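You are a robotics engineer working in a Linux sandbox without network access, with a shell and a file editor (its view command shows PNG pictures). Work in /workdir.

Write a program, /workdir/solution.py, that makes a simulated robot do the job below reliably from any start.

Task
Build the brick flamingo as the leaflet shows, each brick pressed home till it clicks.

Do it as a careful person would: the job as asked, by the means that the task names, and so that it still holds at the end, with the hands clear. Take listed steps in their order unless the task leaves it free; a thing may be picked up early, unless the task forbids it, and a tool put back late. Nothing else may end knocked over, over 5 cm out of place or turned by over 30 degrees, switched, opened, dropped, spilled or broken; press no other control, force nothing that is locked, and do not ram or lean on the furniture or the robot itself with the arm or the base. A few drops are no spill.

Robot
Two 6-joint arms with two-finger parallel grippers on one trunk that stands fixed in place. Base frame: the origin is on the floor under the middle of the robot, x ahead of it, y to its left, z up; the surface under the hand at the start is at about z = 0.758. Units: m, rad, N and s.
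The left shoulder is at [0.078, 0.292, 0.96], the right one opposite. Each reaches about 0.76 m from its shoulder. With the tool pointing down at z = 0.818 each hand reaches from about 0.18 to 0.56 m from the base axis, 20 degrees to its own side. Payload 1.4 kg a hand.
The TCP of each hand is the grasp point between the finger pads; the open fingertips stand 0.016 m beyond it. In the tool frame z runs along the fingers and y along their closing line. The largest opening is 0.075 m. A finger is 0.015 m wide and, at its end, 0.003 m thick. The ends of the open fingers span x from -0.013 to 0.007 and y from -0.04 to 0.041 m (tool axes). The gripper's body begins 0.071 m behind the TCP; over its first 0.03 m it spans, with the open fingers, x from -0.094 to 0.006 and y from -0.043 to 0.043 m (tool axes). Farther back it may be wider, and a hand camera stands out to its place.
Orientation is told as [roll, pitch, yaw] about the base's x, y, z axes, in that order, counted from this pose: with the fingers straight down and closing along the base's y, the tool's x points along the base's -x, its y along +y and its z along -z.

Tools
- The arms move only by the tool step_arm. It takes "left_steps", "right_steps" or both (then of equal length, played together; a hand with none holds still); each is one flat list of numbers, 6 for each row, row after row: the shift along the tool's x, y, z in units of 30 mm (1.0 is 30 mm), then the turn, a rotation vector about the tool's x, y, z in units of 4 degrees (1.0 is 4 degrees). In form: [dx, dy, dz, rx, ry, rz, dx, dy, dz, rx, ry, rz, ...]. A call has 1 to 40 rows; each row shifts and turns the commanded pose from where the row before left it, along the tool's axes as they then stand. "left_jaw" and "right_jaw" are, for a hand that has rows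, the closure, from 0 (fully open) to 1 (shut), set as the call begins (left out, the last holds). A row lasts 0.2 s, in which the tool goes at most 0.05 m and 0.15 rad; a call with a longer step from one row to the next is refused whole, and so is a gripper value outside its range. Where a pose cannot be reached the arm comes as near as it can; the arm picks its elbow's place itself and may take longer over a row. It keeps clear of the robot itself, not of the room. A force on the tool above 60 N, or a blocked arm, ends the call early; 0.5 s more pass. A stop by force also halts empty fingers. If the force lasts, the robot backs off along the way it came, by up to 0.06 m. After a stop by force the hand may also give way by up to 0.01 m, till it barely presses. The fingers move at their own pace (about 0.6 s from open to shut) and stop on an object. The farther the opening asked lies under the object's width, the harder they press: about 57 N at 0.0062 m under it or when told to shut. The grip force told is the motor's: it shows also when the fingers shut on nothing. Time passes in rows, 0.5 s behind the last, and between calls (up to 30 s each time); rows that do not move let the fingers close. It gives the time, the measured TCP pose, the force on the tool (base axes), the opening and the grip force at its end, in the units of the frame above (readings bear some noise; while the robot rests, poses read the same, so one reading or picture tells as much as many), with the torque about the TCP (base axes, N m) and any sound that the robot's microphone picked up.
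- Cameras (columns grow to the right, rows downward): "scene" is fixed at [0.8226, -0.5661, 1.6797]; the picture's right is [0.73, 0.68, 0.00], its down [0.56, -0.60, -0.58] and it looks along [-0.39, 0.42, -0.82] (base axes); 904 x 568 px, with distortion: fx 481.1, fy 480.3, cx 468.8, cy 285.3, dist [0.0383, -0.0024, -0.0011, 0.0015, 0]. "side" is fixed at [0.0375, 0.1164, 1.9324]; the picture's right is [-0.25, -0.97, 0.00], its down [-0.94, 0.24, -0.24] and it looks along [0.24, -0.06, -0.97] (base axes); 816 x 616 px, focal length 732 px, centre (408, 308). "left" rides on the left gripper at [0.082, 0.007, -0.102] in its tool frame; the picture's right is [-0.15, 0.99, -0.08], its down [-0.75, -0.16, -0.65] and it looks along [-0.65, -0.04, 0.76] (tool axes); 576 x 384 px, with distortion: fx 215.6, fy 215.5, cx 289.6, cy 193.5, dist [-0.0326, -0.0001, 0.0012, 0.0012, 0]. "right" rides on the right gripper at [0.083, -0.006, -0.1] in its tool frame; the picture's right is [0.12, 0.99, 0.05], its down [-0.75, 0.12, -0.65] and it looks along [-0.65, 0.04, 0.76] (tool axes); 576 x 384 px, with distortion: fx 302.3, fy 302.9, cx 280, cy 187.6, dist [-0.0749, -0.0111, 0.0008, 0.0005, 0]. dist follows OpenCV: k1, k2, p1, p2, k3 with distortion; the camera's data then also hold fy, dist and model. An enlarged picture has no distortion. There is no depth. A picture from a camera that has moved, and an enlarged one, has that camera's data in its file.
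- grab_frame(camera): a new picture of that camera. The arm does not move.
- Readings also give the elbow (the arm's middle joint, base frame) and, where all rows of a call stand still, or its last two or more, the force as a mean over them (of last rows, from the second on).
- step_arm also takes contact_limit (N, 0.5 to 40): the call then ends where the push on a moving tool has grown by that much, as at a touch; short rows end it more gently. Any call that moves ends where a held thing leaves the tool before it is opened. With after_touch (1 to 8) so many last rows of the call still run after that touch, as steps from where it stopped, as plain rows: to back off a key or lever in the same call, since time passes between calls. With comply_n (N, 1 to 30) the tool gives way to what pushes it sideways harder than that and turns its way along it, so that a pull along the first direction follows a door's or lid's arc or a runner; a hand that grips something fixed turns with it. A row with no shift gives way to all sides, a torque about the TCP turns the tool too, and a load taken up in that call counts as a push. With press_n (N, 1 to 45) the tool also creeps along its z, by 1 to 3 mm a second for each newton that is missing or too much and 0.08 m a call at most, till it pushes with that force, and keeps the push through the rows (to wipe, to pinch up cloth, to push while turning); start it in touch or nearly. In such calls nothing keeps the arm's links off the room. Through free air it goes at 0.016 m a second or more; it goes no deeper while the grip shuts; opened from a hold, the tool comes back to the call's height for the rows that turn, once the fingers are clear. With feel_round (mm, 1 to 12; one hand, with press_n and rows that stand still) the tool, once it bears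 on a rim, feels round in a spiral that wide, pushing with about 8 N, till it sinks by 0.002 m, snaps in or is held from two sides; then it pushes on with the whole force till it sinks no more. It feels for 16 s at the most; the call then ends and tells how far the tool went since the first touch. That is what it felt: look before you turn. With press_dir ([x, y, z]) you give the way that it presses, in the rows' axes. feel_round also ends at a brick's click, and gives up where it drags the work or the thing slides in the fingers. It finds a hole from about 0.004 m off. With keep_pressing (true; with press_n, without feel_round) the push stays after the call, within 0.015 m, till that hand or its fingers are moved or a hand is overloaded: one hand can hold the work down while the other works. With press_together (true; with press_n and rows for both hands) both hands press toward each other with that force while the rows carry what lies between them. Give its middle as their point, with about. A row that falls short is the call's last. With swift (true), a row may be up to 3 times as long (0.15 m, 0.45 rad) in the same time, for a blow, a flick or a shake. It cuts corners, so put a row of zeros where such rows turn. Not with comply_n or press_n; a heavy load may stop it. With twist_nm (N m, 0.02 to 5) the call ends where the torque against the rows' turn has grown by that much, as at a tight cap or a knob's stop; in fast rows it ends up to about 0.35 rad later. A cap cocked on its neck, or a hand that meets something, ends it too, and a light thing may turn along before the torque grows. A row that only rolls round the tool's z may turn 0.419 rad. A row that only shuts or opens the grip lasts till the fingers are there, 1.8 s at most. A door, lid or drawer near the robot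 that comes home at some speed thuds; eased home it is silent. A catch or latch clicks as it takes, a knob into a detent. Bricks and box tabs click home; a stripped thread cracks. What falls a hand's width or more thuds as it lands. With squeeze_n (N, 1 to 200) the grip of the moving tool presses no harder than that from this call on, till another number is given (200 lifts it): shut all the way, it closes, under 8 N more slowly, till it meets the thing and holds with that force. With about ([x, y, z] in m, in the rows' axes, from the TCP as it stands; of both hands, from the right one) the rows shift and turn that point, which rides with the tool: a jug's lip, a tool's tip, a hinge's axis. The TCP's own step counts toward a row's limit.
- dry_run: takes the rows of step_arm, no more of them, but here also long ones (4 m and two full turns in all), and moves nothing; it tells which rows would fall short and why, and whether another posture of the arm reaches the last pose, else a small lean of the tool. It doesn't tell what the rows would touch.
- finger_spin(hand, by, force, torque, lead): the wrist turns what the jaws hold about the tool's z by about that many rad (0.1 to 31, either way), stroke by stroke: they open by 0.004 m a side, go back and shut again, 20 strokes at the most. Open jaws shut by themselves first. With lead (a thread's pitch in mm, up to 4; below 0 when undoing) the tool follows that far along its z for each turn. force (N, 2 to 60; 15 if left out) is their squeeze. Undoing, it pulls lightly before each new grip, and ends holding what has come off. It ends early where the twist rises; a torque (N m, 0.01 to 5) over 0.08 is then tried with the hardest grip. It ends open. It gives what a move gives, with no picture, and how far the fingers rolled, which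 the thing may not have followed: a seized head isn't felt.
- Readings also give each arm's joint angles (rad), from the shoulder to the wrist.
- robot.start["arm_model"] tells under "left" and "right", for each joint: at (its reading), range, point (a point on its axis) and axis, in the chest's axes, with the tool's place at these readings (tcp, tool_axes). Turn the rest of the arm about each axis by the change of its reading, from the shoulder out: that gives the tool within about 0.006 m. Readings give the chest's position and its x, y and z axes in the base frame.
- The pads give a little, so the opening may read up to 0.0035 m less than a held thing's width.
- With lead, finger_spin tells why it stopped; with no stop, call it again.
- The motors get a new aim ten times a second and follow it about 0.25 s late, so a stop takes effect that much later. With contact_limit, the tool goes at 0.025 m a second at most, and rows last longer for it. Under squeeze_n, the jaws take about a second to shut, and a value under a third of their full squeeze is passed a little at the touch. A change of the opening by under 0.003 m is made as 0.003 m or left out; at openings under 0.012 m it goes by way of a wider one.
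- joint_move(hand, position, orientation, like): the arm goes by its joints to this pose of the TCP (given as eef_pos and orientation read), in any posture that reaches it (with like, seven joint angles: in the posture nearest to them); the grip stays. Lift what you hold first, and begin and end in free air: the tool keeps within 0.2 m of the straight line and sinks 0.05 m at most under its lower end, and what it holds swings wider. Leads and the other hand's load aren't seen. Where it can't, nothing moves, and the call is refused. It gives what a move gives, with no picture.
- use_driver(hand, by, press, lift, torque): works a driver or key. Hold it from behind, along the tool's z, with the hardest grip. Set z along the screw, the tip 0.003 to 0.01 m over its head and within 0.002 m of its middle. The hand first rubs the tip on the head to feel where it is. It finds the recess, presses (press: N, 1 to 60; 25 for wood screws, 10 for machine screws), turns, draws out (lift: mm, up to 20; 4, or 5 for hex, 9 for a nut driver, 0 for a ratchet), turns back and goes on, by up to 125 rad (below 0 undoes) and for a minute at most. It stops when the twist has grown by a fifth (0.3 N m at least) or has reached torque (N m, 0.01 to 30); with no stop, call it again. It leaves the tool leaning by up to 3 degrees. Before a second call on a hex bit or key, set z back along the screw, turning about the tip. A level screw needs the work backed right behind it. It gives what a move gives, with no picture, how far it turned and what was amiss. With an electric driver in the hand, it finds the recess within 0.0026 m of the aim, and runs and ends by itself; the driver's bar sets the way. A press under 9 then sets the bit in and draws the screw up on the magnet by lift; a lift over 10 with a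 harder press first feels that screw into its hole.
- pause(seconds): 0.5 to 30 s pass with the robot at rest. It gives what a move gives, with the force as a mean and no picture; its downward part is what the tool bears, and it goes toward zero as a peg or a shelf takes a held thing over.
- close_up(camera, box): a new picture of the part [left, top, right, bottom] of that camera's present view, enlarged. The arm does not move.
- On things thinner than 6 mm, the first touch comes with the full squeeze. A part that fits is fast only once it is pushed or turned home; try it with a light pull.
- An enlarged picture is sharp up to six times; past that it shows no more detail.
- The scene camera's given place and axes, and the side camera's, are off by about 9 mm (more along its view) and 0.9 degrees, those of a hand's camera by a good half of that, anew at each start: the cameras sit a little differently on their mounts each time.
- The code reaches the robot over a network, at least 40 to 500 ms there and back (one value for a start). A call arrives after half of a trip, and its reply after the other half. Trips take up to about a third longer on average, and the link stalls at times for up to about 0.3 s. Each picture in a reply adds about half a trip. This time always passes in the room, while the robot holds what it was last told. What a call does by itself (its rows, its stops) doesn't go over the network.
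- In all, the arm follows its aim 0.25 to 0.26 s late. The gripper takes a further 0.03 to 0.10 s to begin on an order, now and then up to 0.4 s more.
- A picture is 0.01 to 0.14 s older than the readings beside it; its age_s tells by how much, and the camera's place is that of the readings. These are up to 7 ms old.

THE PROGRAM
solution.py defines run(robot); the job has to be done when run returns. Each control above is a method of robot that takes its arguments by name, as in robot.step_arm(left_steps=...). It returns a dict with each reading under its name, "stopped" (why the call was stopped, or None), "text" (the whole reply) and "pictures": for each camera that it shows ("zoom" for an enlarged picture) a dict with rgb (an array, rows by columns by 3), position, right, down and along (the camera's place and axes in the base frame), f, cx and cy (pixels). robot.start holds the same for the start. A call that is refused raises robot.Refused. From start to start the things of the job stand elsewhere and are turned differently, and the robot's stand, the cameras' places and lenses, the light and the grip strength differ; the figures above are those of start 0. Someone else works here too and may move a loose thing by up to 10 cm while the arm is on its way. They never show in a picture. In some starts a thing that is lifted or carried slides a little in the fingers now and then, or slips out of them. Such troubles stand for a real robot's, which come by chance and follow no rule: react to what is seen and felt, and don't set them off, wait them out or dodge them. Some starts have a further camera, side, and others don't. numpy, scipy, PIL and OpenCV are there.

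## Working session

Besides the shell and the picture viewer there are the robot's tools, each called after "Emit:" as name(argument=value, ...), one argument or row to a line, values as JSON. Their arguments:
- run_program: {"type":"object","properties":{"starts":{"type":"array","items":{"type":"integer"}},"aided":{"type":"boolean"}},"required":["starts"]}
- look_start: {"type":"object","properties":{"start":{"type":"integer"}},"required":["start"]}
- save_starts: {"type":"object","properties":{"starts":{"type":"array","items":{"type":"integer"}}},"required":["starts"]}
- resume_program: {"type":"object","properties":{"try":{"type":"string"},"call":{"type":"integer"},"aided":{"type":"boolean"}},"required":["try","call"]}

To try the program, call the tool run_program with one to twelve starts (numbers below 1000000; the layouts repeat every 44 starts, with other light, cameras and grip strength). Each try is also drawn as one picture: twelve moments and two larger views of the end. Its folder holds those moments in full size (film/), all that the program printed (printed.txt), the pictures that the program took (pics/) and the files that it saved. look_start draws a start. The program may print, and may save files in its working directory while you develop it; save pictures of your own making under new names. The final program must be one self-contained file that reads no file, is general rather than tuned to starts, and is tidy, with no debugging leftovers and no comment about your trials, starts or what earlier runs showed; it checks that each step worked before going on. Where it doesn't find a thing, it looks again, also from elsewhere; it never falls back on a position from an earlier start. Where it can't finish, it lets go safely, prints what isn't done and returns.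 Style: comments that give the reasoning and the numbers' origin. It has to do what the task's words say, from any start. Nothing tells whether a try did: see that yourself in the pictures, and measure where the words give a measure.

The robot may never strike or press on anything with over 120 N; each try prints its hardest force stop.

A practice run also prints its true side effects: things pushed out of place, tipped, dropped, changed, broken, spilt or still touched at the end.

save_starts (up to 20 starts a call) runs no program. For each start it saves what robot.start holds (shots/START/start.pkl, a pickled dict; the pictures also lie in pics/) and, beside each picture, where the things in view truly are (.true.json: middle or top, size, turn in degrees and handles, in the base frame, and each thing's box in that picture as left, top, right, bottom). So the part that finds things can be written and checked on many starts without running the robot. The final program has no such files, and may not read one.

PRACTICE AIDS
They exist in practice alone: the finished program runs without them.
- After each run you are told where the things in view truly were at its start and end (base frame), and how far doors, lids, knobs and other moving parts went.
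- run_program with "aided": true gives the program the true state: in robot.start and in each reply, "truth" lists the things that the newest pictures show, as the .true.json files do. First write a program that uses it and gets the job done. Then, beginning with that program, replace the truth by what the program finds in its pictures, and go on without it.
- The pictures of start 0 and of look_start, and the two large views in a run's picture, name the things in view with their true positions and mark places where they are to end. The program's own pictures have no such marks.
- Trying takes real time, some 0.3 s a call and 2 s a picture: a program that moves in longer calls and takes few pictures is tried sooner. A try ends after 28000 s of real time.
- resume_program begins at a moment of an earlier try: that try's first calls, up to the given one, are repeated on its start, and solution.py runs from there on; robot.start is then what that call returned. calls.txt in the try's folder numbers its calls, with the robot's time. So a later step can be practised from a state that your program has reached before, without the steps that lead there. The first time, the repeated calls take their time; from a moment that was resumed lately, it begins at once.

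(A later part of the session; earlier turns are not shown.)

```bash
cd /workdir && cat src/k_build.py
```

```text
from j_join import *


# ----------------------------------------------------------------------------
# Picking up, putting down and pressing on
# ----------------------------------------------------------------------------

PATIENCE = 20             # so many rounds of work may pass before the next brick is on
# The steps whose bricks carry no other.
TOPS = [step for step, (shape, _) in enumerate(FLAMINGO) if shape in (GREEN_PLATE, WHITE_SLOPE, RED_SLOPE, PINK_PLATE)]


class Builder(Lookout):
    def __init__(self, robot):
        super().__init__(robot)
        self.route = self.taken_at = None       # of the brick in hand

    def reach_for(self, arm, brick, grip, gap):
        """Bring the open hand to a loose brick. Someone may have moved that
        meanwhile, so it is looked at from above and again from close by."""
        bench, shape, planned = self.bench, brick.shape, brick.pose
        bench.tried.append(planned @ grip)
        self.go_near(arm, arm.above(planned @ grip, approach_height(planned @ grip)), gap)
        place, radius = planned[:3, 3], shape.reach + 25 * MM
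        self.take_in(arm.look(ball(place, radius), 1.0), place, radius + 40 * MM, brick)
        if brick not in bench.loose:
            self.last_seen = place
            raise Interrupted(f"the {shape.name} is no longer there")
        goal = brick.pose @ grip
        if off_by(shape, inv(planned) @ brick.pose) > 12 * MM or arm.ease(goal) < -0.02:
            raise Interrupted(f"the {shape.name} has moved")
        arm.glide(arm.above(goal, LIFT), shift(z=3 * MM) @ goal)
        # Seen between the fingertips, the brick is placed free of the arm's errors.
        picture = arm.look(ball(apply(brick.pose, shape.middle), shape.reach + 6 * MM), 1.0)
        fit = locate_brick(picture, shape, brick.pose, 6 * MM)
        seen = arm.camera @ fit.pose
        trace("   down", fit.score, (seen - brick.pose)[:3, 3] / MM, (arm.pose - seen @ grip)[:3, 3] / MM)  # DEV
        if fit.score < 0.4:
            raise Interrupted(f"the {shape.name} is not between the fingers")
        brick.pose = frame(brick.pose[:3, :3], seen[:3, 3])
        arm.settle(brick.pose @ grip, 1.2 * MM)
        trace("   settled", (arm.pose - brick.pose @ grip)[:3, 3] / MM)  # DEV

    def pick(self, route):
        bench, arm, brick, grip, shape = self.bench, route.arm, route.brick, route.grip, route.brick.shape
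        width, span = Grips(shape, [route.square, grip]).width
        trace("pick", arm.hand, shape.name, brick.pose[:3, 3] / MM, "lean", Grips(shape, [grip]).lean / DEG, "twist", Grips(shape, [grip]).skew[0] / DEG, "pad", Grips(shape, [grip]).pad[0] / MM, arm.kin.inverse(brick.pose @ grip))  # DEV
        self.reach_for(arm, brick, grip, span + 2 * FINGER_ROOM)
        if (arm.pose - brick.pose @ grip)[2, 3] > shape.height / 4 + 1.5 * MM:
            raise Interrupted(f"something keeps the fingers from the {shape.name}")
        arm.send([arm.read] * 2, 10 * MM, gap=0)
        if not width - 4 * MM < arm.gap < span + 4 * MM:
            raise Interrupted(f"the fingers did not shut on the sides of the {shape.name}")
        bench.loose.remove(brick)
        self.route, self.taken_at = route, arm.pose
        arm.held, brick.pose = brick, inv(route.square)
        arm.glide(arm.above(arm.pose, 45 * MM))

    @staticmethod
    def check_hold(arm):
        """Measure how the brick sits in the fingers, where it may have slid or
        turned; tells whether it was seen."""
        brick = arm.held
        if arm.gap < 8 * MM:
            raise Interrupted(f"the {brick.shape.name} slipped out")
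        picture = arm.look(ball(apply(arm.pose @ brick.pose, brick.shape.middle), brick.shape.reach + 14 * MM), 1.0)
        slips = [shift(*PAD + 7 * MM * depth * EZ) @ turn([0, 10 * DEG * pitch, 0]) @ shift(*-PAD)
                 @ brick.pose @ spin(EZ, 12 * DEG * twist)
                 for pitch, depth, twist in sorted(lattice(range(-4, 5), [0, 1], range(-4, 5)), key=norm)
                 if not twist or abs(pitch) + depth < 2]
        fit = best_fit((locate_brick(picture, brick.shape, arm.pose @ slip, 10 * MM) for slip in slips), 0.62)
        trace("   hold", fit.score, mmdeg(inv(brick.pose) @ arm.mount @ fit.pose), arm.gap / MM)  # DEV
        keep("hold", n=arm.robot.n, shape=brick.shape.name, pose=fit.pose, mount=arm.mount, gap=arm.gap)  # DEV
        if fit.score > 0.42:
            brick.pose = arm.mount @ fit.pose
        return fit.score > 0.42

    def put_down(self, arm, spot):
        brick = arm.held
        trace("put", arm.hand, brick.shape.name, spot[:3, 3] / MM, yaw_of(spot) / DEG)  # DEV
        self.bench.tried.append(spot @ inv(brick.pose))
        self.go_near(arm, arm.above(spot @ inv(brick.pose), 45 * MM))
        if not self.check_hold(arm) or arm.ease(spot @ inv(brick.pose)) < -0.02:
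            raise Interrupted(f"the {brick.shape.name} has turned in the fingers")
        # The arm is soft enough to stop harmlessly on a tray's floor, 5 mm higher.
        self.land(arm, spot @ inv(brick.pose))
        trace("   landed", mmdeg(inv(spot) @ arm.pose @ brick.pose))  # DEV
        if (arm.pose @ brick.pose - spot)[2, 3] > 10 * MM:
            paint(self.bench.clutter, apply(spot, brick.shape.sole), 1)
            raise Interrupted("something lies where the brick was to be put down")
        self.bench.tried.pop()
        self.leave(arm)

    def put_back(self, arm):
        trace("put back")  # DEV
        self.bench.tried.append(self.taken_at)
        self.go_near(arm, arm.above(self.taken_at, 45 * MM))
        self.land(arm, self.taken_at)
        self.leave(arm)

    @staticmethod
    def land(arm, goal):
        """Go down to goal and rest lightly on what is there."""
        commands = arm.leading(arm.kin.inverse(straight_way(arm.pose, goal)))
        arm.send(commands + [commands[-1] + TOUCH * arm.bearing(goal, apply(goal, PAD))], 10 * MM)

    @staticmethod
    def draw(arm, move):
        """Move along the table, resting lightly on what is under the fingertips."""
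        way = straight_way(arm.pose, shift(*move) @ arm.pose)
        arm.send([command + TOUCH * arm.bearing(T, apply(T, PAD))
                  for command, T in zip(arm.leading(arm.kin.inverse(way)), way)], 8 * MM)
        arm.send([arm.read], 10 * MM)

    def rake(self, brick, arm, hook, move):
        trace("rake", arm.hand, brick.shape.name, brick.pose[:3, 3] / MM, move / MM, arm.kin.inverse(brick.pose @ hook))  # DEV
        self.reach_for(arm, brick, shift(z=HOVER) @ hook, RAKE_GAP)
        self.land(arm, brick.pose @ hook)
        trace("   hooked", (arm.pose - brick.pose @ hook)[:3, 3] / MM)  # DEV
        self.draw(arm, move)
        self.bench.tried.append(arm.pose)
        brick.pose = shift(*move) @ brick.pose
        self.last_seen = brick.pose[:3, 3]
        arm.glide(arm.above(arm.pose, LIFT), step=8 * MM)
        self.inspect(self.last_seen, brick)

    def leave(self, arm):
        """Take the load off before opening, or the hand would lunge."""
        arm.send([arm.read], 10 * MM)
        self.bench.loose.append(Brick(arm.held.shape, resting(arm.pose @ arm.held.pose)))
        arm.held = None
        arm.grip(arm.gap + 2 * FINGER_ROOM)
        arm.glide(arm.above(arm.pose, 45 * MM))

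    def attach(self, arm, slot):
        bench, shape, step = self.bench, arm.held.shape, len(self.bench.built)
        trace("attach", arm.hand, shape.name, arm.kin.inverse(bench.plate @ slot @ inv(arm.held.pose)), "lean", Grips(shape, [inv(arm.held.pose)]).lean[0] / DEG)  # DEV
        bench.tried.append(bench.plate @ slot @ inv(arm.held.pose))
        joining = Joining(bench, arm, slot)
        self.travel(arm, joining.tool_for(1, LIFT))
        if not self.check_hold(arm):
            raise Interrupted(f"the {shape.name} is not seen in the fingers")
        try:
            rest = joining.run()
        except self.mishaps as why:
            if not joining.caught:
                raise
            trace("   let go, caught:", why)  # DEV
            rest = joining.unloaded()            # carried off, the brick would take the model along
        arm.send([rest], 10 * MM)
        arm.held, self.last_seen = None, arm.pose[:3, 3]
        # Among the plate's studs there is little room to open.
        arm.grip(arm.gap + (5 * MM if shape is GREEN_PLATE else 2 * FINGER_ROOM))
        if joining.home:
            bench.built = FLAMINGO[:step + 1]
        self.lift_off(arm)
        if not joining.home:
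            self.press_home(arm, step, joining.clicks)
        bench.built, bench.tried, self.last_seen = FLAMINGO[:step + 1], [], None

    def lift_off(self, arm):
        """Leave the model, and see that it stays behind. A fingertip that is jammed
        between studs takes it along; rocking the hand works the tip free."""
        bench, low, tip = self.bench, arm.pose, shift(z=16 * MM)
        for strokes in (0, 10, 10, 20):
            rocking = [shift(z=0.7 * MM * (k % 10)) @ low @ tip @ spin(EY, (-1) ** k * 12 * DEG) @ inv(tip) for k in range(strokes)]
            arm.glide(*rocking, arm.above(low, LIFT), step=8 * MM)
            fit = recognise_build(arm.look(apply(bench.plate, BASE.corners)), bench.table, bench.built, bench.plate)
            trace("   left", fit and mmdeg(inv(bench.plate) @ arm.camera @ fit.pose))  # DEV
            if not fit or (arm.camera @ fit.pose - bench.plate)[2, 3] < LIFT / 3:
                return
        raise GiveUp("the model sticks to the fingers")

    def seating(self, arm, step):
        """How high this step's brick sits over its place, now that the hand has left it."""
        bench, (shape, slot) = self.bench, FLAMINGO[step]
        picture = arm.look(ball((bench.plate @ slot)[:3, 3], 48 * MM), 1.0)
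        rough = best_fit((locate_level(picture, FLAMINGO[:step + 1] + bench.built[step + 1:], bench.plate, radius)
                          for radius in (6 * MM, 13 * MM)), 0.7).pose
        fits = {height: Fit(picture, FLAMINGO[:step] + [(shape, slot @ shift(z=height))] + bench.built[step + 1:], rough)
                for height in np.arange(0, 4.5, 0.7) * MM}
        scores = {height: fit.outline.score(fit.pose, fit.outline.part == step) for height, fit in fits.items()}
        height = max(fits, key=lambda height: scores[height] + fits[height].score)
        trace("   seating", height / MM, list(scores.values()), fits[height].score)  # DEV
        if min(scores[height], fits[height].score) < 0.4:
            raise Interrupted(f"the {shape.name} has not stayed on its studs")
        bench.plate = upright(picture.camera @ fits[height].pose @ slot) @ inv(slot)
        return height

    def push_studs(self, arms, step, force, aside=0):
        """Press on a brick of the model with the fingertips."""
        bench, (shape, slot) = self.bench, FLAMINGO[step]
        along = np.clip(apply(inv(slot), push_point(step, aside))[0], *shape.studs.centres[[0, -1], 0])
        touches, relief = stud_touches(shape, along), bench.relief(parts=bench.built[:step] + bench.built[step + 1:])
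        costs = np.array([fitting_cost(arm, touches, step, bench, relief)[0] - (arm is self.active) for arm in arms])
        if not np.isfinite(costs.min()):
            raise Interrupted(f"the top of the {shape.name} is out of reach")
        which, index = cheapest(costs)
        arm, touch, place = arms[which], touches.frames[index], bench.plate @ slot
        self.travel(arm, arm.above(place @ touch, 20 * MM), STUD_GAP)
        # A brick that sits askew is found by itself; one that the tower hides, by the tower.
        picture = arm.look(ball(place[:3, 3], 48 * MM), 1.0)
        groups = [(shape, np.eye(4))], [(part, inv(slot) @ T) for part, T in bench.built]
        fit = best_fit((locate_level(picture, parts, place, radius) for radius in (5 * MM, 12 * MM) for parts in groups), 0.65)
        trace("   top seen", fit.score, len(set(fit.outline.part)), mmdeg(inv(place) @ picture.camera @ fit.pose))  # DEV
        if fit.score > 0.5:
            place = upright(picture.camera @ fit.pose)
        goal = place @ touch
        arm.glide(goal)
        arm.settle(goal, 1.5 * MM)
        trace("   top settled", step, arm.hand, costs.min(), touches.lean[index] / DEG, mmdeg(inv(goal) @ arm.pose))  # DEV
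        clicks = arm.clicks  # DEV
        landed = arm.sent + arm.kin.inverse(shift(z=-3 * MM) @ arm.pose) - arm.joints
        arm.push(landed, force, apply(place, along * EX))
        trace("   top press", force, arm.clicks - clicks, mmdeg(inv(goal) @ arm.pose))  # DEV
        arm.glide(arm.above(arm.pose, 20 * MM), step=8 * MM)

    def press_home(self, arm, step, clicks):
        """For a brick that had to be let go before it was seen and heard to go home."""
        for force, aside in PUSHES[1:]:
            if self.seating(arm, step) < STUD_HEIGHT / 2 and arm.clicks > clicks:
                return
            self.push_studs([arm], step, force, aside)
        if self.seating(arm, step) > MM:
            raise Interrupted(f"the {FLAMINGO[step][0].name} would not go home")

    def deliver(self, arm):
        """Take the held brick to the model, or to a spot from which it can go on."""
        bench, brick, route = self.bench, arm.held, self.route
        if not self.check_hold(arm):
            return self.put_back(arm)
        fitting, stopping = route.fitting(arm, Grips(brick.shape, [inv(brick.pose)]))[:, 0], np.zeros(0)
        if fitting.min() > REGRIP + 2:
            stopping = route.stopping(arm, Grips(brick.shape, like_turns(brick.shape) @ inv(brick.pose)))
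        trace("deliver", fitting, stopping.min(initial=np.inf))  # DEV
        if stopping.min(initial=np.inf) + 1 < fitting.min():
            spot, way = cheapest(stopping)
            return self.put_down(arm, route.spots[spot] @ like_turns(brick.shape)[way])
        if not np.isfinite(fitting.min()):
            return self.put_back(arm)
        planned = bench.plate
        if not self.check_build(arm):
            self.find_build()
        if off_by(BASE, inv(planned) @ bench.plate) > 15 * MM:
            raise Interrupted("the model has moved")
        return self.attach(arm, FLAMINGO[len(bench.built)][1] @ brick.shape.turns[fitting.argmin()])

    def slide_plate(self, move):
        """Draw the plate along the table; tells whether a hand can do that."""
        bench, grips, relief = self.bench, plate_grips(), self.bench.relief(parts=self.bench.built[1:])
        costs = np.array([sum(taking_cost(arm, grips, shift(*share * move) @ bench.plate, relief, bench) for share in (0, 1))
                          for arm in self.arms])
        if not np.isfinite(costs.min()):
            return False
        which, index = cheapest(costs)
        arm, grip, gap = self.arms[which], grips.frames[index], grips.width[index] + 3 * MM
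        trace("slide", move / MM, arm.hand, costs.min(), grips.pad[index] / MM, grips.lean[index] / DEG)  # DEV
        bench.tried.append(bench.plate @ grip)
        self.travel(arm, arm.above(bench.plate @ grip, LIFT), gap)
        arm.glide(shift(z=9 * MM) @ bench.plate @ grip)
        fit = locate(arm.look(apply(bench.plate, BASE.corners)), bench.built, bench.plate, 7 * MM)
        trace("   over plate", fit.score, mmdeg(inv(bench.plate) @ arm.camera @ fit.pose))  # DEV
        if fit.score > 0.5:
            goal = upright(arm.camera @ fit.pose) @ grip
            arm.settle(shift(z=8 * MM) @ goal, 1.2 * MM)
            self.land(arm, goal)
            trace("   on plate", mmdeg(inv(goal) @ arm.pose))  # DEV
            arm.grip(0)
            trace("   pinched", arm.gap / MM, mmdeg(inv(goal) @ arm.pose))  # DEV
            self.draw(arm, move)
            arm.grip(arm.gap + 4 * MM)
            bench.plate = shift(*move) @ bench.plate
        arm.glide(arm.above(arm.pose, LIFT), step=8 * MM)
        if not self.check_build(arm):
            self.find_build()
        trace("   slid to", bench.plate[:3, 3] / MM, yaw_of(bench.plate) / DEG)  # DEV
        self.choose_facing()
        return True

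    def choose_facing(self):
        """The bare plate looks the same turned round, so the flamingo may face either way."""
        bench, options = self.bench, []
        for bench.plate in bench.plate @ BASE.turns[:2 if len(bench.built) == 1 else 1]:
            reliefs = ((step, bench.relief(bench.loose, parts=FLAMINGO[:step])) for step in range(1, len(FLAMINGO)))
            costs = [min(fitting_cost(arm, GRIPS[FLAMINGO[step][0]], step, bench, relief).min() for arm in self.arms)
                     for step, relief in reliefs]
            trace("facing", np.array(costs))  # DEV
            options.append((np.minimum(costs, 50).sum(), bench.plate))
        bench.plate = min(options, key=lambda option: option[0])[1]

    def make_room(self, urgency=1):
        """Bring the plate within easy reach, and move bricks that are in its way
        or that the model would wall in. Tells whether anything was done."""
        move, clearings = best_slide(self.bench, self.arms, urgency)
        for route in clearings if move.any() else walled_in(self.bench, self.arms):
            if np.isfinite(route.plan()):
                trace("clearing")  # DEV
                self.pick(route)
                self.deliver(route.arm)
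                return True
        return move.any() and self.slide_plate(move)

    def fetch(self):
        """Pick up a brick for the next step of the leaflet and deliver it."""
        bench = self.bench
        shape = FLAMINGO[len(bench.built)][0]
        self.search([shape], self.last_seen)
        self.last_seen, options = None, []
        for brick in sorted((brick for brick in bench.loose if brick.shape is shape),
                            key=lambda brick: norm((brick.pose - bench.plate)[:3, 3])):
            route = Route(bench, self.arms, brick)
            options.append((route.plan(), route))
            if options[-1][0] < REGRIP + 1:
                break
        if not options:
            raise GiveUp(f"no {shape.name} was found")
        cost, route = min(options, key=lambda option: option[0])
        trace("plan", [option[0] for option in options])  # DEV
        raking = best_rake(bench, self.arms, route.brick)
        if raking:
            self.rake(route.brick, *raking)
        elif np.isfinite(cost):
            self.pick(route)
            self.deliver(route.arm)
        elif not any(self.make_room(urgency) for urgency in (2, 5, 20, 100)):
            raise GiveUp(f"the {shape.name} cannot be brought to its place")

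    def recover(self):
        """After something went wrong, get the hand clear."""
        arm = self.active
        if arm is None:
            return
        if arm.held and arm.gap < 8 * MM:
            arm.held, self.last_seen = None, arm.pose[:3, 3]
        if not arm.held:
            arm.send([arm.read] * 2, 10 * MM, gap=arm.gap + 5 * MM)
        arm.glide(arm.above(arm.pose, LIFT))

    @contextlib.contextmanager
    def attempt(self):
        try:
            yield
        except self.mishaps as why:
            trace("INTERRUPTED", why)  # DEV
            with contextlib.suppress(*self.mishaps):
                self.recover()

    def add_brick(self):
        """Work till one more brick is on the model."""
        bench, step = self.bench, len(self.bench.built)
        for count in range(PATIENCE):
            checkpoint(self)  # DEV
            with self.attempt():
                if not self.surveyed:
                    self.survey()
                    self.choose_facing()
                elif self.active and self.active.held:
                    self.route.renew()
                    self.deliver(self.active)
                elif count > PATIENCE / 2 or not self.make_room():
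                    self.fetch()
            if len(bench.built) > step:
                trace("BUILT", step)  # DEV
                return
        raise GiveUp("too many attempts failed")

    @property
    def fast_joints(self):
        return sum(arm.clicks - arm.pops for arm in self.arms)

    def firm_up(self):
        """Pressing one brick on can spring another's joint. The tops are then pressed
        once more, and all bricks under them with them. Tells whether all are fast."""
        # Two joints that spring at once make one sound, so after a pop the count alone won't do.
        due, sure = len(FLAMINGO) - 1, not any(arm.pops for arm in self.arms)
        for force in (26, 26, 40, 40):
            checkpoint(self)  # DEV
            trace("firm up", sure, self.fast_joints, due)  # DEV
            if sure and self.fast_joints >= due:
                break
            due, sure = max(due, self.fast_joints), True
            with self.attempt():
                self.check_build(self.nearer_arm(self.bench.plate[:3, 3]))
            for step in TOPS[::-1]:
                with self.attempt():
                    self.push_studs(self.arms, step, force)
            self.withdraw()
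        return self.fast_joints >= due

    def withdraw(self):
        """Leave nothing in the fingers and nothing touched."""
        arm = self.active
        with contextlib.suppress(*self.mishaps):
            if arm and arm.held:
                self.put_back(arm)
        for _ in range(3):
            with self.attempt():
                if self.active:
                    self.park(self.active)

    def build(self):
        try:
            while len(self.bench.built) < len(FLAMINGO):
                self.add_brick()
        except GiveUp as why:
            left = ", ".join(shape.name for shape, _ in FLAMINGO[len(self.bench.built):])
            print(f"Not finished, as {why}. Still to go on: {left}.")
            return
        finally:
            self.withdraw()
        if not self.firm_up():
            print("All bricks are on, but a joint may be loose: not every one was heard to click home.")


def run(robot):
    Builder(robot).build()
```

Emit:
run_program(
  starts=[70,76,47,1,2,5,7,10,12,22,23,27],
)

```text
start 70: the program ran to its end; ended at 1707 s after 784 calls; force stops 1, the hardest at 60 N; side effects: none; picture: runs/030_start70/film.png
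truly, at the start (base frame, m): light blue base plate middle [0.401, 0.078, 0.773], turned -96.0 degrees; light green two-by-two building plate middle [0.331, -0.205, 0.778], turned -26.0 degrees; orange round brick middle [0.43, 0.213, 0.784], turned 69.0 degrees; orange round brick middle [0.255, 0.144, 0.779], turned -145.0 degrees; orange round brick middle [0.303, -0.065, 0.779], turned -160.0 degrees; orange round brick middle [0.226, -0.324, 0.779], turned -106.0 degrees; pink two-by-six brick middle [0.502, 0.073, 0.779], turned -92.0 degrees; pink two-by-four brick middle [0.236, -0.233, 0.779], turned -128.0 degrees; white two-by-two sloped brick middle [0.303, 0.069, 0.779], turned -171.0 degrees; pink round brick middle [0.283, 0.467, 0.779], turned -49.0 degrees; red two-by-two sloped brick middle [0.384, -0.076, 0.779], turned 141.0 degrees; pink round brick middle [0.247, -0.09, 0.779], turned 166.0 degrees; pink two-by-three brick middle [0.495, -0.064, 0.779], turned -86.0 degrees; white one-by-two brick middle [0.255, 0.001, 0.779], turned -105.0 degrees; black two-by-two sloped brick middle [0.493, 0.364, 0.784], turned 141.0 degrees; pink two-by-two building plate middle [0.401, 0.302, 0.778], turned -106.0 degrees
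truly, at the end (base frame, m): light blue base plate middle [0.411, 0.087, 0.773], turned -97.0 degrees; light green two-by-two building plate middle [0.436, 0.02, 0.779], turned -7.0 degrees; orange round brick middle [0.41, 0.071, 0.786], turned 83.0 degrees; orange round brick middle [0.415, 0.119, 0.786], turned 173.0 degrees; orange round brick middle [0.41, 0.071, 0.805], turned 83.0 degrees; orange round brick middle [0.415, 0.119, 0.805], turned 173.0 degrees; pink two-by-six brick middle [0.411, 0.087, 0.824], turned -97.0 degrees; pink two-by-four brick middle [0.413, 0.103, 0.843], turned -97.0 degrees; white two-by-two sloped brick middle [0.408, 0.055, 0.843], turned -97.0 degrees; pink round brick middle [0.415, 0.119, 0.882], turned 83.0 degrees; red two-by-two sloped brick middle [0.411, 0.087, 0.863], turned -97.0 degrees; pink round brick middle [0.415, 0.119, 0.862], turned 83.0 degrees; pink two-by-three brick middle [0.416, 0.127, 0.901], turned 83.0 degrees; white one-by-two brick middle [0.414, 0.111, 0.92], turned -7.0 degrees; black two-by-two sloped brick middle [0.417, 0.135, 0.92], turned 83.0 degrees; pink two-by-two building plate middle [0.415, 0.119, 0.933], turned -97.0 degrees

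start 76: the program ran to its end; ended at 1675 s after 874 calls; force stops 0; side effects: none; picture: runs/030_start76/film.png
truly, at the start (base frame, m): light blue base plate middle [0.54, 0.061, 0.769], turned -99.0 degrees; light green two-by-two building plate middle [0.434, 0.312, 0.774], turned 97.0 degrees; orange round brick middle [0.369, 0.048, 0.776], turned -57.0 degrees; orange round brick middle [0.267, 0.466, 0.776], turned 73.0 degrees; orange round brick middle [0.521, -0.262, 0.781], turned 120.0 degrees; orange round brick middle [0.722, -0.194, 0.776], turned 164.0 degrees; pink two-by-six brick middle [0.421, 0.399, 0.781], turned -27.0 degrees; pink two-by-four brick middle [0.586, -0.122, 0.781], turned -14.0 degrees; white two-by-two sloped brick middle [0.307, 0.216, 0.776], turned -180.0 degrees; pink round brick middle [0.418, 0.123, 0.776], turned -3.0 degrees; red two-by-two sloped brick middle [0.472, -0.066, 0.776], turned -9.0 degrees; pink round brick middle [0.599, -0.184, 0.781], turned 119.0 degrees; pink two-by-three brick middle [0.527, -0.173, 0.781], turned 96.0 degrees; white one-by-two brick middle [0.509, 0.375, 0.781], turned -61.0 degrees; black two-by-two sloped brick middle [0.444, -0.016, 0.776], turned 97.0 degrees; pink two-by-two building plate middle [0.415, -0.239, 0.769], turned -4.0 degrees
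truly, at the end (base frame, m): light blue base plate middle [0.495, 0.114, 0.769], turned -100.0 degrees; light green two-by-two building plate middle [0.515, 0.045, 0.776], turned 80.0 degrees; orange round brick middle [0.492, 0.098, 0.782], turned 170.0 degrees; orange round brick middle [0.5, 0.145, 0.782], turned -10.0 degrees; orange round brick middle [0.492, 0.098, 0.801], turned 170.0 degrees; orange round brick middle [0.501, 0.145, 0.801], turned 80.0 degrees; pink two-by-six brick middle [0.495, 0.114, 0.821], turned -100.0 degrees; pink two-by-four brick middle [0.498, 0.129, 0.84], turned 80.0 degrees; white two-by-two sloped brick middle [0.489, 0.082, 0.84], turned -100.0 degrees; pink round brick middle [0.501, 0.145, 0.859], turned -10.0 degrees; red two-by-two sloped brick middle [0.495, 0.114, 0.859], turned -100.0 degrees; pink round brick middle [0.501, 0.145, 0.878], turned -10.0 degrees; pink two-by-three brick middle [0.502, 0.153, 0.897], turned 80.0 degrees; white one-by-two brick middle [0.499, 0.137, 0.917], turned -10.0 degrees; black two-by-two sloped brick middle [0.504, 0.161, 0.917], turned 80.0 degrees; pink two-by-two building plate middle [0.501, 0.145, 0.929], turned 170.0 degrees

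start 47: the program ran to its end; ended at 542 s after 335 calls; force stops 1, the hardest at 60 N; side effects: none; picture: runs/030_start47/film.png
truly, at the start (base frame, m): light blue base plate middle [0.493, 0.104, 0.762], turned -35.0 degrees; light green two-by-two building plate middle [0.467, 0.415, 0.767], turned 32.0 degrees; orange round brick middle [0.464, 0.628, 0.768], turned 155.0 degrees; orange round brick middle [0.386, 0.259, 0.768], turned 129.0 degrees; orange round brick middle [0.358, 0.093, 0.768], turned -6.0 degrees; orange round brick middle [0.388, -0.004, 0.768], turned -100.0 degrees; pink two-by-six brick middle [0.55, 0.453, 0.773], turned 80.0 degrees; pink two-by-four brick middle [0.635, -0.217, 0.77], turned -118.0 degrees; white two-by-two sloped brick middle [0.614, 0.499, 0.768], turned -52.0 degrees; pink round brick middle [0.405, 0.337, 0.773], turned -40.0 degrees; red two-by-two sloped brick middle [0.461, -0.005, 0.768], turned -71.0 degrees; pink round brick middle [0.312, -0.015, 0.768], turned -72.0 degrees; pink two-by-three brick middle [0.307, -0.151, 0.768], turned -96.0 degrees; white one-by-two brick middle [0.568, 0.259, 0.768], turned -76.0 degrees; black two-by-two sloped brick middle [0.413, 0.467, 0.773], turned 71.0 degrees; pink two-by-two building plate middle [0.442, -0.348, 0.762], turned -149.0 degrees
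truly, at the end (base frame, m): light blue base plate middle [0.549, 0.448, 0.777], turned 81.0 degrees; light green two-by-two building plate middle [0.528, 0.517, 0.783], turned 80.0 degrees; orange round brick middle [0.542, 0.417, 0.81], turned 170.0 degrees; orange round brick middle [0.55, 0.464, 0.811], turned 80.0 degrees; orange round brick middle [0.551, 0.464, 0.792], turned 80.0 degrees; orange round brick middle [0.543, 0.417, 0.791], turned -100.0 degrees; pink two-by-six brick middle [0.546, 0.448, 0.83], turned 80.0 degrees; pink two-by-four brick middle [0.635, -0.217, 0.77], turned -118.0 degrees; white two-by-two sloped brick middle [0.614, 0.499, 0.768], turned -52.0 degrees; pink round brick middle [0.405, 0.337, 0.773], turned -40.0 degrees; red two-by-two sloped brick middle [0.461, -0.005, 0.768], turned -71.0 degrees; pink round brick middle [0.312, -0.015, 0.768], turned -72.0 degrees; pink two-by-three brick middle [0.307, -0.151, 0.768], turned -96.0 degrees; white one-by-two brick middle [0.568, 0.259, 0.768], turned -76.0 degrees; black two-by-two sloped brick middle [0.413, 0.467, 0.773], turned 71.0 degrees; pink two-by-two building plate middle [0.442, -0.348, 0.762], turned -149.0 degrees
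Not finished, as the base plate was not found. Still to go on: pink 2x6 brick, white slope, pink 2x4 brick, pink round brick, red slope, pink round brick, pink 2x3 brick, white 1x2 brick, black slope, pink 2x2 plate.

start 1: the program ran to its end; ended at 1596 s after 790 calls; force stops 0; side effects: none; picture: runs/030_start1/film.png
truly, at the start (base frame, m): light blue base plate middle [0.488, 0.045, 0.762], turned -69.0 degrees; light green two-by-two building plate middle [0.502, -0.218, 0.767], turned 82.0 degrees; orange round brick middle [0.573, 0.435, 0.769], turned -63.0 degrees; orange round brick middle [0.315, 0.182, 0.769], turned 82.0 degrees; orange round brick middle [0.428, 0.382, 0.774], turned -132.0 degrees; orange round brick middle [0.496, -0.087, 0.769], turned -53.0 degrees; pink two-by-six brick middle [0.424, 0.478, 0.769], turned -129.0 degrees; pink two-by-four brick middle [0.523, -0.326, 0.774], turned -25.0 degrees; white two-by-two sloped brick middle [0.599, -0.226, 0.774], turned 81.0 degrees; pink round brick middle [0.278, 0.415, 0.769], turned -84.0 degrees; red two-by-two sloped brick middle [0.403, -0.046, 0.769], turned 84.0 degrees; pink round brick middle [0.336, -0.02, 0.769], turned -135.0 degrees; pink two-by-three brick middle [0.457, -0.441, 0.769], turned 153.0 degrees; white one-by-two brick middle [0.532, 0.39, 0.774], turned 111.0 degrees; black two-by-two sloped brick middle [0.377, 0.13, 0.769], turned -160.0 degrees; pink two-by-two building plate middle [0.469, 0.295, 0.767], turned -55.0 degrees
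truly, at the end (base frame, m): light blue base plate middle [0.482, 0.046, 0.762], turned -68.0 degrees; light green two-by-two building plate middle [0.535, -0.002, 0.769], turned 111.0 degrees; orange round brick middle [0.47, 0.075, 0.794], turned -69.0 degrees; orange round brick middle [0.47, 0.075, 0.775], turned 112.0 degrees; orange round brick middle [0.488, 0.031, 0.794], turned 21.0 degrees; orange round brick middle [0.488, 0.031, 0.775], turned -68.0 degrees; pink two-by-six brick middle [0.482, 0.046, 0.814], turned 112.0 degrees; pink two-by-four brick middle [0.476, 0.061, 0.833], turned 112.0 degrees; white two-by-two sloped brick middle [0.494, 0.016, 0.833], turned -69.0 degrees; pink round brick middle [0.47, 0.075, 0.871], turned 111.0 degrees; red two-by-two sloped brick middle [0.482, 0.046, 0.852], turned -68.0 degrees; pink round brick middle [0.47, 0.075, 0.852], turned -158.0 degrees; pink two-by-three brick middle [0.468, 0.083, 0.89], turned 111.0 degrees; white one-by-two brick middle [0.474, 0.068, 0.91], turned 22.0 degrees; black two-by-two sloped brick middle [0.465, 0.09, 0.91], turned 112.0 degrees; pink two-by-two building plate middle [0.471, 0.076, 0.922], turned -159.0 degrees

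start 2: the program ran to its end; ended at 1589 s after 968 calls; force stops 0; side effects: none; picture: runs/030_start2/film.png
truly, at the start (base frame, m): light blue base plate middle [0.463, -0.126, 0.762], turned -84.0 degrees; light green two-by-two building plate middle [0.481, 0.195, 0.767], turned 173.0 degrees; orange round brick middle [0.618, 0.152, 0.768], turned -107.0 degrees; orange round brick middle [0.458, -0.012, 0.768], turned -95.0 degrees; orange round brick middle [0.563, -0.12, 0.768], turned -110.0 degrees; orange round brick middle [0.385, -0.584, 0.768], turned 48.0 degrees; pink two-by-six brick middle [0.54, 0.227, 0.773], turned -98.0 degrees; pink two-by-four brick middle [0.592, -0.564, 0.771], turned -77.0 degrees; white two-by-two sloped brick middle [0.547, 0.002, 0.768], turned -67.0 degrees; pink round brick middle [0.35, 0.243, 0.768], turned -30.0 degrees; red two-by-two sloped brick middle [0.405, -0.452, 0.773], turned 86.0 degrees; pink round brick middle [0.607, -0.429, 0.768], turned 58.0 degrees; pink two-by-three brick middle [0.383, 0.008, 0.768], turned 1.0 degrees; white one-by-two brick middle [0.334, 0.062, 0.768], turned 110.0 degrees; black two-by-two sloped brick middle [0.368, -0.124, 0.768], turned 146.0 degrees; pink two-by-two building plate middle [0.303, -0.582, 0.762], turned -79.0 degrees
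truly, at the end (base frame, m): light blue base plate middle [0.461, -0.125, 0.762], turned -83.0 degrees; light green two-by-two building plate middle [0.421, -0.065, 0.769], turned -173.0 degrees; orange round brick middle [0.465, -0.156, 0.794], turned 7.0 degrees; orange round brick middle [0.465, -0.156, 0.775], turned -83.0 degrees; orange round brick middle [0.459, -0.109, 0.775], turned -83.0 degrees; orange round brick middle [0.459, -0.109, 0.794], turned -83.0 degrees; pink two-by-six brick middle [0.461, -0.125, 0.813], turned 97.0 degrees; pink two-by-four brick middle [0.463, -0.141, 0.832], turned 97.0 degrees; white two-by-two sloped brick middle [0.457, -0.093, 0.833], turned 97.0 degrees; pink round brick middle [0.465, -0.156, 0.871], turned 97.0 degrees; red two-by-two sloped brick middle [0.461, -0.125, 0.852], turned 97.0 degrees; pink round brick middle [0.465, -0.156, 0.852], turned -83.0 degrees; pink two-by-three brick middle [0.466, -0.164, 0.89], turned -83.0 degrees; white one-by-two brick middle [0.465, -0.148, 0.909], turned 7.0 degrees; black two-by-two sloped brick middle [0.467, -0.172, 0.909], turned -83.0 degrees; pink two-by-two building plate middle [0.466, -0.156, 0.922], turned 7.0 degrees

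start 5: the program ran to its end; ended at 1381 s after 718 calls; force stops 0; side effects: none; picture: runs/030_start5/film.png
truly, at the start (base frame, m): light blue base plate middle [0.492, 0.032, 0.765], turned -70.0 degrees; light green two-by-two building plate middle [0.395, 0.268, 0.77], turned -104.0 degrees; orange round brick middle [0.355, 0.024, 0.771], turned -26.0 degrees; orange round brick middle [0.447, 0.484, 0.771], turned -65.0 degrees; orange round brick middle [0.615, -0.075, 0.771], turned 13.0 degrees; orange round brick middle [0.406, -0.358, 0.771], turned -39.0 degrees; pink two-by-six brick middle [0.648, 0.396, 0.771], turned 130.0 degrees; pink two-by-four brick middle [0.599, -0.208, 0.776], turned 50.0 degrees; white two-by-two sloped brick middle [0.476, -0.307, 0.776], turned -66.0 degrees; pink round brick middle [0.571, 0.083, 0.771], turned 66.0 degrees; red two-by-two sloped brick middle [0.367, -0.105, 0.771], turned 165.0 degrees; pink round brick middle [0.507, 0.221, 0.776], turned 33.0 degrees; pink two-by-three brick middle [0.34, -0.041, 0.771], turned 13.0 degrees; white one-by-two brick middle [0.524, 0.3, 0.776], turned -80.0 degrees; black two-by-two sloped brick middle [0.477, 0.29, 0.776], turned 116.0 degrees; pink two-by-two building plate middle [0.428, -0.43, 0.765], turned 62.0 degrees
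truly, at the end (base frame, m): light blue base plate middle [0.434, 0.051, 0.765], turned -71.0 degrees; light green two-by-two building plate middle [0.485, 0.001, 0.771], turned -71.0 degrees; orange round brick middle [0.439, 0.036, 0.777], turned -161.0 degrees; orange round brick middle [0.439, 0.036, 0.797], turned -161.0 degrees; orange round brick middle [0.423, 0.081, 0.797], turned 109.0 degrees; orange round brick middle [0.423, 0.081, 0.777], turned -161.0 degrees; pink two-by-six brick middle [0.434, 0.051, 0.816], turned 109.0 degrees; pink two-by-four brick middle [0.429, 0.066, 0.835], turned 109.0 degrees; white two-by-two sloped brick middle [0.444, 0.021, 0.835], turned -71.0 degrees; pink round brick middle [0.424, 0.081, 0.854], turned 19.0 degrees; red two-by-two sloped brick middle [0.434, 0.051, 0.854], turned -71.0 degrees; pink round brick middle [0.424, 0.082, 0.874], turned -71.0 degrees; pink two-by-three brick middle [0.421, 0.089, 0.893], turned -71.0 degrees; white one-by-two brick middle [0.426, 0.074, 0.912], turned -160.0 degrees; black two-by-two sloped brick middle [0.419, 0.097, 0.912], turned 109.0 degrees; pink two-by-two building plate middle [0.424, 0.082, 0.925], turned 109.0 degrees

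start 7: the program ran to its end; ended at 1305 s after 758 calls; force stops 0; side effects: none; picture: runs/030_start7/film.png
truly, at the start (base frame, m): light blue base plate middle [0.456, 0.06, 0.771], turned -91.0 degrees; light green two-by-two building plate middle [0.431, 0.349, 0.776], turned 170.0 degrees; orange round brick middle [0.349, 0.554, 0.777], turned -117.0 degrees; orange round brick middle [0.347, 0.197, 0.777], turned 10.0 degrees; orange round brick middle [0.345, 0.047, 0.777], turned 180.0 degrees; orange round brick middle [0.503, -0.184, 0.782], turned 124.0 degrees; pink two-by-six brick middle [0.611, 0.434, 0.779], turned 66.0 degrees; pink two-by-four brick middle [0.53, -0.298, 0.782], turned 1.0 degrees; white two-by-two sloped brick middle [0.291, 0.48, 0.777], turned -117.0 degrees; pink round brick middle [0.308, 0.307, 0.777], turned -137.0 degrees; red two-by-two sloped brick middle [0.364, -0.301, 0.777], turned 5.0 degrees; pink round brick middle [0.419, -0.123, 0.782], turned 36.0 degrees; pink two-by-three brick middle [0.34, -0.17, 0.777], turned 80.0 degrees; white one-by-two brick middle [0.515, 0.175, 0.777], turned -109.0 degrees; black two-by-two sloped brick middle [0.579, 0.041, 0.777], turned -80.0 degrees; pink two-by-two building plate middle [0.65, -0.178, 0.771], turned 119.0 degrees
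truly, at the end (base frame, m): light blue base plate middle [0.457, 0.057, 0.771], turned -91.0 degrees; light green two-by-two building plate middle [0.489, -0.008, 0.777], turned 179.0 degrees; orange round brick middle [0.457, 0.089, 0.803], turned 179.0 degrees; orange round brick middle [0.457, 0.089, 0.783], turned -1.0 degrees; orange round brick middle [0.457, 0.041, 0.783], turned 0.0 degrees; orange round brick middle [0.457, 0.041, 0.803], turned -1.0 degrees; pink two-by-six brick middle [0.457, 0.057, 0.822], turned -91.0 degrees; pink two-by-four brick middle [0.457, 0.073, 0.841], turned 89.0 degrees; white two-by-two sloped brick middle [0.457, 0.025, 0.841], turned -91.0 degrees; pink round brick middle [0.457, 0.089, 0.879], turned 89.0 degrees; red two-by-two sloped brick middle [0.457, 0.057, 0.86], turned -90.0 degrees; pink round brick middle [0.457, 0.089, 0.86], turned 90.0 degrees; pink two-by-three brick middle [0.457, 0.097, 0.899], turned 89.0 degrees; white one-by-two brick middle [0.457, 0.081, 0.918], turned 179.0 degrees; black two-by-two sloped brick middle [0.457, 0.105, 0.918], turned 89.0 degrees; pink two-by-two building plate middle [0.457, 0.089, 0.931], turned -1.0 degrees

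start 10: the program ran to its end; ended at 1213 s after 742 calls; force stops 0; side effects: none; picture: runs/030_start10/film.png
truly, at the start (base frame, m): light blue base plate middle [0.409, 0.158, 0.77], turned -65.0 degrees; light green two-by-two building plate middle [0.383, -0.164, 0.775], turned -164.0 degrees; orange round brick middle [0.459, 0.403, 0.781], turned 110.0 degrees; orange round brick middle [0.275, 0.237, 0.776], turned 165.0 degrees; orange round brick middle [0.45, 0.031, 0.776], turned -18.0 degrees; orange round brick middle [0.292, 0.174, 0.776], turned 150.0 degrees; pink two-by-six brick middle [0.196, 0.45, 0.776], turned -93.0 degrees; pink two-by-four brick middle [0.415, -0.339, 0.776], turned -16.0 degrees; white two-by-two sloped brick middle [0.42, 0.338, 0.781], turned -172.0 degrees; pink round brick middle [0.303, 0.589, 0.776], turned -168.0 degrees; red two-by-two sloped brick middle [0.54, 0.04, 0.776], turned 16.0 degrees; pink round brick middle [0.278, -0.026, 0.776], turned -68.0 degrees; pink two-by-three brick middle [0.335, -0.258, 0.776], turned -110.0 degrees; white one-by-two brick middle [0.38, 0.02, 0.776], turned -130.0 degrees; black two-by-two sloped brick middle [0.505, 0.152, 0.776], turned -67.0 degrees; pink two-by-two building plate middle [0.386, 0.415, 0.775], turned 10.0 degrees
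truly, at the end (base frame, m): light blue base plate middle [0.403, 0.157, 0.77], turned -63.0 degrees; light green two-by-two building plate middle [0.461, 0.114, 0.776], turned -63.0 degrees; orange round brick middle [0.389, 0.185, 0.802], turned -63.0 degrees; orange round brick middle [0.411, 0.143, 0.802], turned -153.0 degrees; orange round brick middle [0.389, 0.185, 0.783], turned 27.0 degrees; orange round brick middle [0.411, 0.143, 0.783], turned 117.0 degrees; pink two-by-six brick middle [0.403, 0.157, 0.821], turned 117.0 degrees; pink two-by-four brick middle [0.396, 0.171, 0.84], turned -63.0 degrees; white two-by-two sloped brick middle [0.418, 0.128, 0.84], turned -63.0 degrees; pink round brick middle [0.389, 0.185, 0.879], turned 27.0 degrees; red two-by-two sloped brick middle [0.403, 0.157, 0.86], turned -63.0 degrees; pink round brick middle [0.389, 0.185, 0.86], turned -153.0 degrees; pink two-by-three brick middle [0.385, 0.192, 0.898], turned -63.0 degrees; white one-by-two brick middle [0.393, 0.178, 0.917], turned -153.0 degrees; black two-by-two sloped brick middle [0.382, 0.199, 0.917], turned 117.0 degrees; pink two-by-two building plate middle [0.389, 0.185, 0.93], turned 27.0 degrees

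start 12: the program ran to its end; ended at 1485 s after 746 calls; force stops 0; side effects: none; picture: runs/030_start12/film.png
truly, at the start (base frame, m): light blue base plate middle [0.461, 0.015, 0.759], turned -82.0 degrees; light green two-by-two building plate middle [0.449, 0.311, 0.764], turned -141.0 degrees; orange round brick middle [0.391, 0.317, 0.77], turned -44.0 degrees; orange round brick middle [0.309, 0.118, 0.765], turned 63.0 degrees; orange round brick middle [0.506, -0.282, 0.77], turned -99.0 degrees; orange round brick middle [0.356, -0.318, 0.765], turned 49.0 degrees; pink two-by-six brick middle [0.433, 0.494, 0.765], turned -178.0 degrees; pink two-by-four brick middle [0.452, -0.21, 0.77], turned 22.0 degrees; white two-by-two sloped brick middle [0.369, 0.126, 0.765], turned 159.0 degrees; pink round brick middle [0.505, 0.307, 0.77], turned 175.0 degrees; red two-by-two sloped brick middle [0.484, -0.421, 0.765], turned -74.0 degrees; pink round brick middle [0.545, -0.161, 0.77], turned -35.0 degrees; pink two-by-three brick middle [0.575, -0.071, 0.765], turned 116.0 degrees; white one-by-two brick middle [0.533, 0.16, 0.765], turned -1.0 degrees; black two-by-two sloped brick middle [0.255, 0.37, 0.765], turned -154.0 degrees; pink two-by-two building plate middle [0.36, -0.023, 0.759], turned 90.0 degrees
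truly, at the end (base frame, m): light blue base plate middle [0.444, 0.036, 0.759], turned -82.0 degrees; light green two-by-two building plate middle [0.404, 0.096, 0.766], turned -172.0 degrees; orange round brick middle [0.448, 0.005, 0.791], turned 97.0 degrees; orange round brick middle [0.442, 0.052, 0.772], turned 98.0 degrees; orange round brick middle [0.448, 0.005, 0.772], turned 98.0 degrees; orange round brick middle [0.442, 0.052, 0.791], turned 7.0 degrees; pink two-by-six brick middle [0.444, 0.036, 0.81], turned 97.0 degrees; pink two-by-four brick middle [0.446, 0.021, 0.83], turned 98.0 degrees; white two-by-two sloped brick middle [0.44, 0.068, 0.83], turned 97.0 degrees; pink round brick middle [0.448, 0.005, 0.868], turned 97.0 degrees; red two-by-two sloped brick middle [0.444, 0.036, 0.849], turned 97.0 degrees; pink round brick middle [0.448, 0.005, 0.849], turned -172.0 degrees; pink two-by-three brick middle [0.45, -0.003, 0.887], turned 97.0 degrees; white one-by-two brick middle [0.447, 0.013, 0.906], turned 8.0 degrees; black two-by-two sloped brick middle [0.451, -0.011, 0.906], turned -83.0 degrees; pink two-by-two building plate middle [0.448, 0.005, 0.919], turned -83.0 degrees

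start 22: the program ran to its end; ended at 1261 s after 641 calls; force stops 0; side effects: none; picture: runs/030_start22/film.png
truly, at the start (base frame, m): light blue base plate middle [0.455, 0.116, 0.766], turned -67.0 degrees; light green two-by-two building plate middle [0.443, 0.399, 0.771], turned 159.0 degrees; orange round brick middle [0.338, 0.309, 0.78], turned 148.0 degrees; orange round brick middle [0.318, 0.176, 0.772], turned -13.0 degrees; orange round brick middle [0.417, -0.003, 0.772], turned -159.0 degrees; orange round brick middle [0.339, -0.015, 0.772], turned -88.0 degrees; pink two-by-six brick middle [0.486, 0.461, 0.777], turned 99.0 degrees; pink two-by-four brick middle [0.506, 0.008, 0.772], turned 24.0 degrees; white two-by-two sloped brick middle [0.415, 0.592, 0.772], turned 82.0 degrees; pink round brick middle [0.313, 0.487, 0.78], turned 149.0 degrees; red two-by-two sloped brick middle [0.595, -0.224, 0.777], turned 176.0 degrees; pink round brick middle [0.661, -0.332, 0.772], turned 78.0 degrees; pink two-by-three brick middle [0.381, 0.069, 0.772], turned -74.0 degrees; white one-by-two brick middle [0.549, 0.243, 0.772], turned -41.0 degrees; black two-by-two sloped brick middle [0.282, 0.374, 0.772], turned -16.0 degrees; pink two-by-two building plate middle [0.463, -0.128, 0.771], turned -153.0 degrees
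truly, at the end (base frame, m): light blue base plate middle [0.454, 0.114, 0.766], turned -66.0 degrees; light green two-by-two building plate middle [0.509, 0.068, 0.773], turned 114.0 degrees; orange round brick middle [0.441, 0.143, 0.798], turned -156.0 degrees; orange round brick middle [0.441, 0.143, 0.779], turned -156.0 degrees; orange round brick middle [0.461, 0.099, 0.779], turned 24.0 degrees; orange round brick middle [0.461, 0.099, 0.798], turned -156.0 degrees; pink two-by-six brick middle [0.454, 0.114, 0.817], turned -66.0 degrees; pink two-by-four brick middle [0.448, 0.128, 0.836], turned 114.0 degrees; white two-by-two sloped brick middle [0.467, 0.084, 0.836], turned -66.0 degrees; pink round brick middle [0.441, 0.143, 0.856], turned 114.0 degrees; red two-by-two sloped brick middle [0.454, 0.114, 0.856], turned -66.0 degrees; pink round brick middle [0.441, 0.143, 0.875], turned -156.0 degrees; pink two-by-three brick middle [0.438, 0.15, 0.894], turned -66.0 degrees; white one-by-two brick middle [0.444, 0.135, 0.913], turned 24.0 degrees; black two-by-two sloped brick middle [0.435, 0.157, 0.913], turned 114.0 degrees; pink two-by-two building plate middle [0.441, 0.143, 0.926], turned -156.0 degrees

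start 23: the program ran to its end; ended at 1793 s after 829 calls; force stops 0; side effects: none; picture: runs/030_start23/film.png
truly, at the start (base frame, m): light blue base plate middle [0.473, 0.114, 0.763], turned -97.0 degrees; light green two-by-two building plate middle [0.437, 0.411, 0.768], turned -93.0 degrees; orange round brick middle [0.309, 0.281, 0.77], turned -114.0 degrees; orange round brick middle [0.465, 0.353, 0.775], turned 173.0 degrees; orange round brick middle [0.524, -0.268, 0.775], turned -77.0 degrees; orange round brick middle [0.307, -0.157, 0.77], turned -111.0 degrees; pink two-by-six brick middle [0.626, 0.414, 0.772], turned -104.0 degrees; pink two-by-four brick middle [0.639, -0.231, 0.77], turned 70.0 degrees; white two-by-two sloped brick middle [0.334, 0.11, 0.77], turned 160.0 degrees; pink round brick middle [0.569, 0.244, 0.77], turned -45.0 degrees; red two-by-two sloped brick middle [0.384, -0.271, 0.775], turned -90.0 degrees; pink round brick middle [0.512, -0.027, 0.77], turned 78.0 degrees; pink two-by-three brick middle [0.411, -0.013, 0.77], turned -25.0 degrees; white one-by-two brick middle [0.582, 0.105, 0.77], turned 67.0 degrees; black two-by-two sloped brick middle [0.567, 0.014, 0.77], turned 2.0 degrees; pink two-by-two building plate middle [0.512, -0.395, 0.763], turned 20.0 degrees
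truly, at the end (base frame, m): light blue base plate middle [0.474, 0.119, 0.763], turned -99.0 degrees; light green two-by-two building plate middle [0.496, 0.051, 0.77], turned -99.0 degrees; orange round brick middle [0.471, 0.104, 0.776], turned -9.0 degrees; orange round brick middle [0.479, 0.151, 0.776], turned -9.0 degrees; orange round brick middle [0.479, 0.151, 0.795], turned 171.0 degrees; orange round brick middle [0.472, 0.104, 0.795], turned -99.0 degrees; pink two-by-six brick middle [0.474, 0.119, 0.814], turned 81.0 degrees; pink two-by-four brick middle [0.477, 0.135, 0.834], turned 81.0 degrees; white two-by-two sloped brick middle [0.469, 0.088, 0.834], turned -99.0 degrees; pink round brick middle [0.479, 0.151, 0.872], turned 81.0 degrees; red two-by-two sloped brick middle [0.474, 0.119, 0.853], turned -99.0 degrees; pink round brick middle [0.479, 0.151, 0.853], turned -9.0 degrees; pink two-by-three brick middle [0.481, 0.159, 0.891], turned 81.0 degrees; white one-by-two brick middle [0.478, 0.143, 0.911], turned 171.0 degrees; black two-by-two sloped brick middle [0.482, 0.167, 0.911], turned 81.0 degrees; pink two-by-two building plate middle [0.48, 0.151, 0.923], turned -99.0 degrees

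start 27: the program ran to its end; ended at 1297 s after 631 calls; force stops 0; side effects: none; picture: runs/030_start27/film.png
truly, at the start (base frame, m): light blue base plate middle [0.381, 0.082, 0.774], turned -83.0 degrees; light green two-by-two building plate middle [0.32, -0.176, 0.779], turned 66.0 degrees; orange round brick middle [0.259, 0.138, 0.78], turned -76.0 degrees; orange round brick middle [0.509, 0.104, 0.78], turned 161.0 degrees; orange round brick middle [0.553, -0.288, 0.783], turned 24.0 degrees; orange round brick middle [0.478, -0.076, 0.78], turned 2.0 degrees; pink two-by-six brick middle [0.344, 0.335, 0.785], turned -124.0 degrees; pink two-by-four brick middle [0.46, -0.522, 0.78], turned 2.0 degrees; white two-by-two sloped brick middle [0.25, 0.297, 0.78], turned 93.0 degrees; pink round brick middle [0.429, 0.523, 0.78], turned 46.0 degrees; red two-by-two sloped brick middle [0.427, -0.207, 0.785], turned -145.0 degrees; pink round brick middle [0.243, -0.098, 0.78], turned 86.0 degrees; pink two-by-three brick middle [0.354, -0.076, 0.78], turned -93.0 degrees; white one-by-two brick middle [0.363, 0.484, 0.78], turned -133.0 degrees; black two-by-two sloped brick middle [0.265, 0.019, 0.78], turned -63.0 degrees; pink two-by-two building plate middle [0.389, 0.31, 0.779], turned -30.0 degrees
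truly, at the end (base frame, m): light blue base plate middle [0.375, 0.084, 0.774], turned -84.0 degrees; light green two-by-two building plate middle [0.414, 0.024, 0.78], turned -174.0 degrees; orange round brick middle [0.372, 0.116, 0.787], turned 6.0 degrees; orange round brick middle [0.377, 0.068, 0.787], turned -174.0 degrees; orange round brick middle [0.372, 0.116, 0.806], turned -84.0 degrees; orange round brick middle [0.377, 0.068, 0.806], turned -174.0 degrees; pink two-by-six brick middle [0.375, 0.084, 0.825], turned 96.0 degrees; pink two-by-four brick middle [0.374, 0.1, 0.844], turned 96.0 degrees; white two-by-two sloped brick middle [0.379, 0.052, 0.844], turned -84.0 degrees; pink round brick middle [0.372, 0.116, 0.883], turned 6.0 degrees; red two-by-two sloped brick middle [0.375, 0.084, 0.864], turned -84.0 degrees; pink round brick middle [0.372, 0.116, 0.864], turned 96.0 degrees; pink two-by-three brick middle [0.371, 0.124, 0.902], turned -84.0 degrees; white one-by-two brick middle [0.373, 0.108, 0.921], turned -173.0 degrees; black two-by-two sloped brick middle [0.37, 0.132, 0.921], turned 96.0 degrees; pink two-by-two building plate middle [0.372, 0.116, 0.934], turned 6.0 degrees
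```

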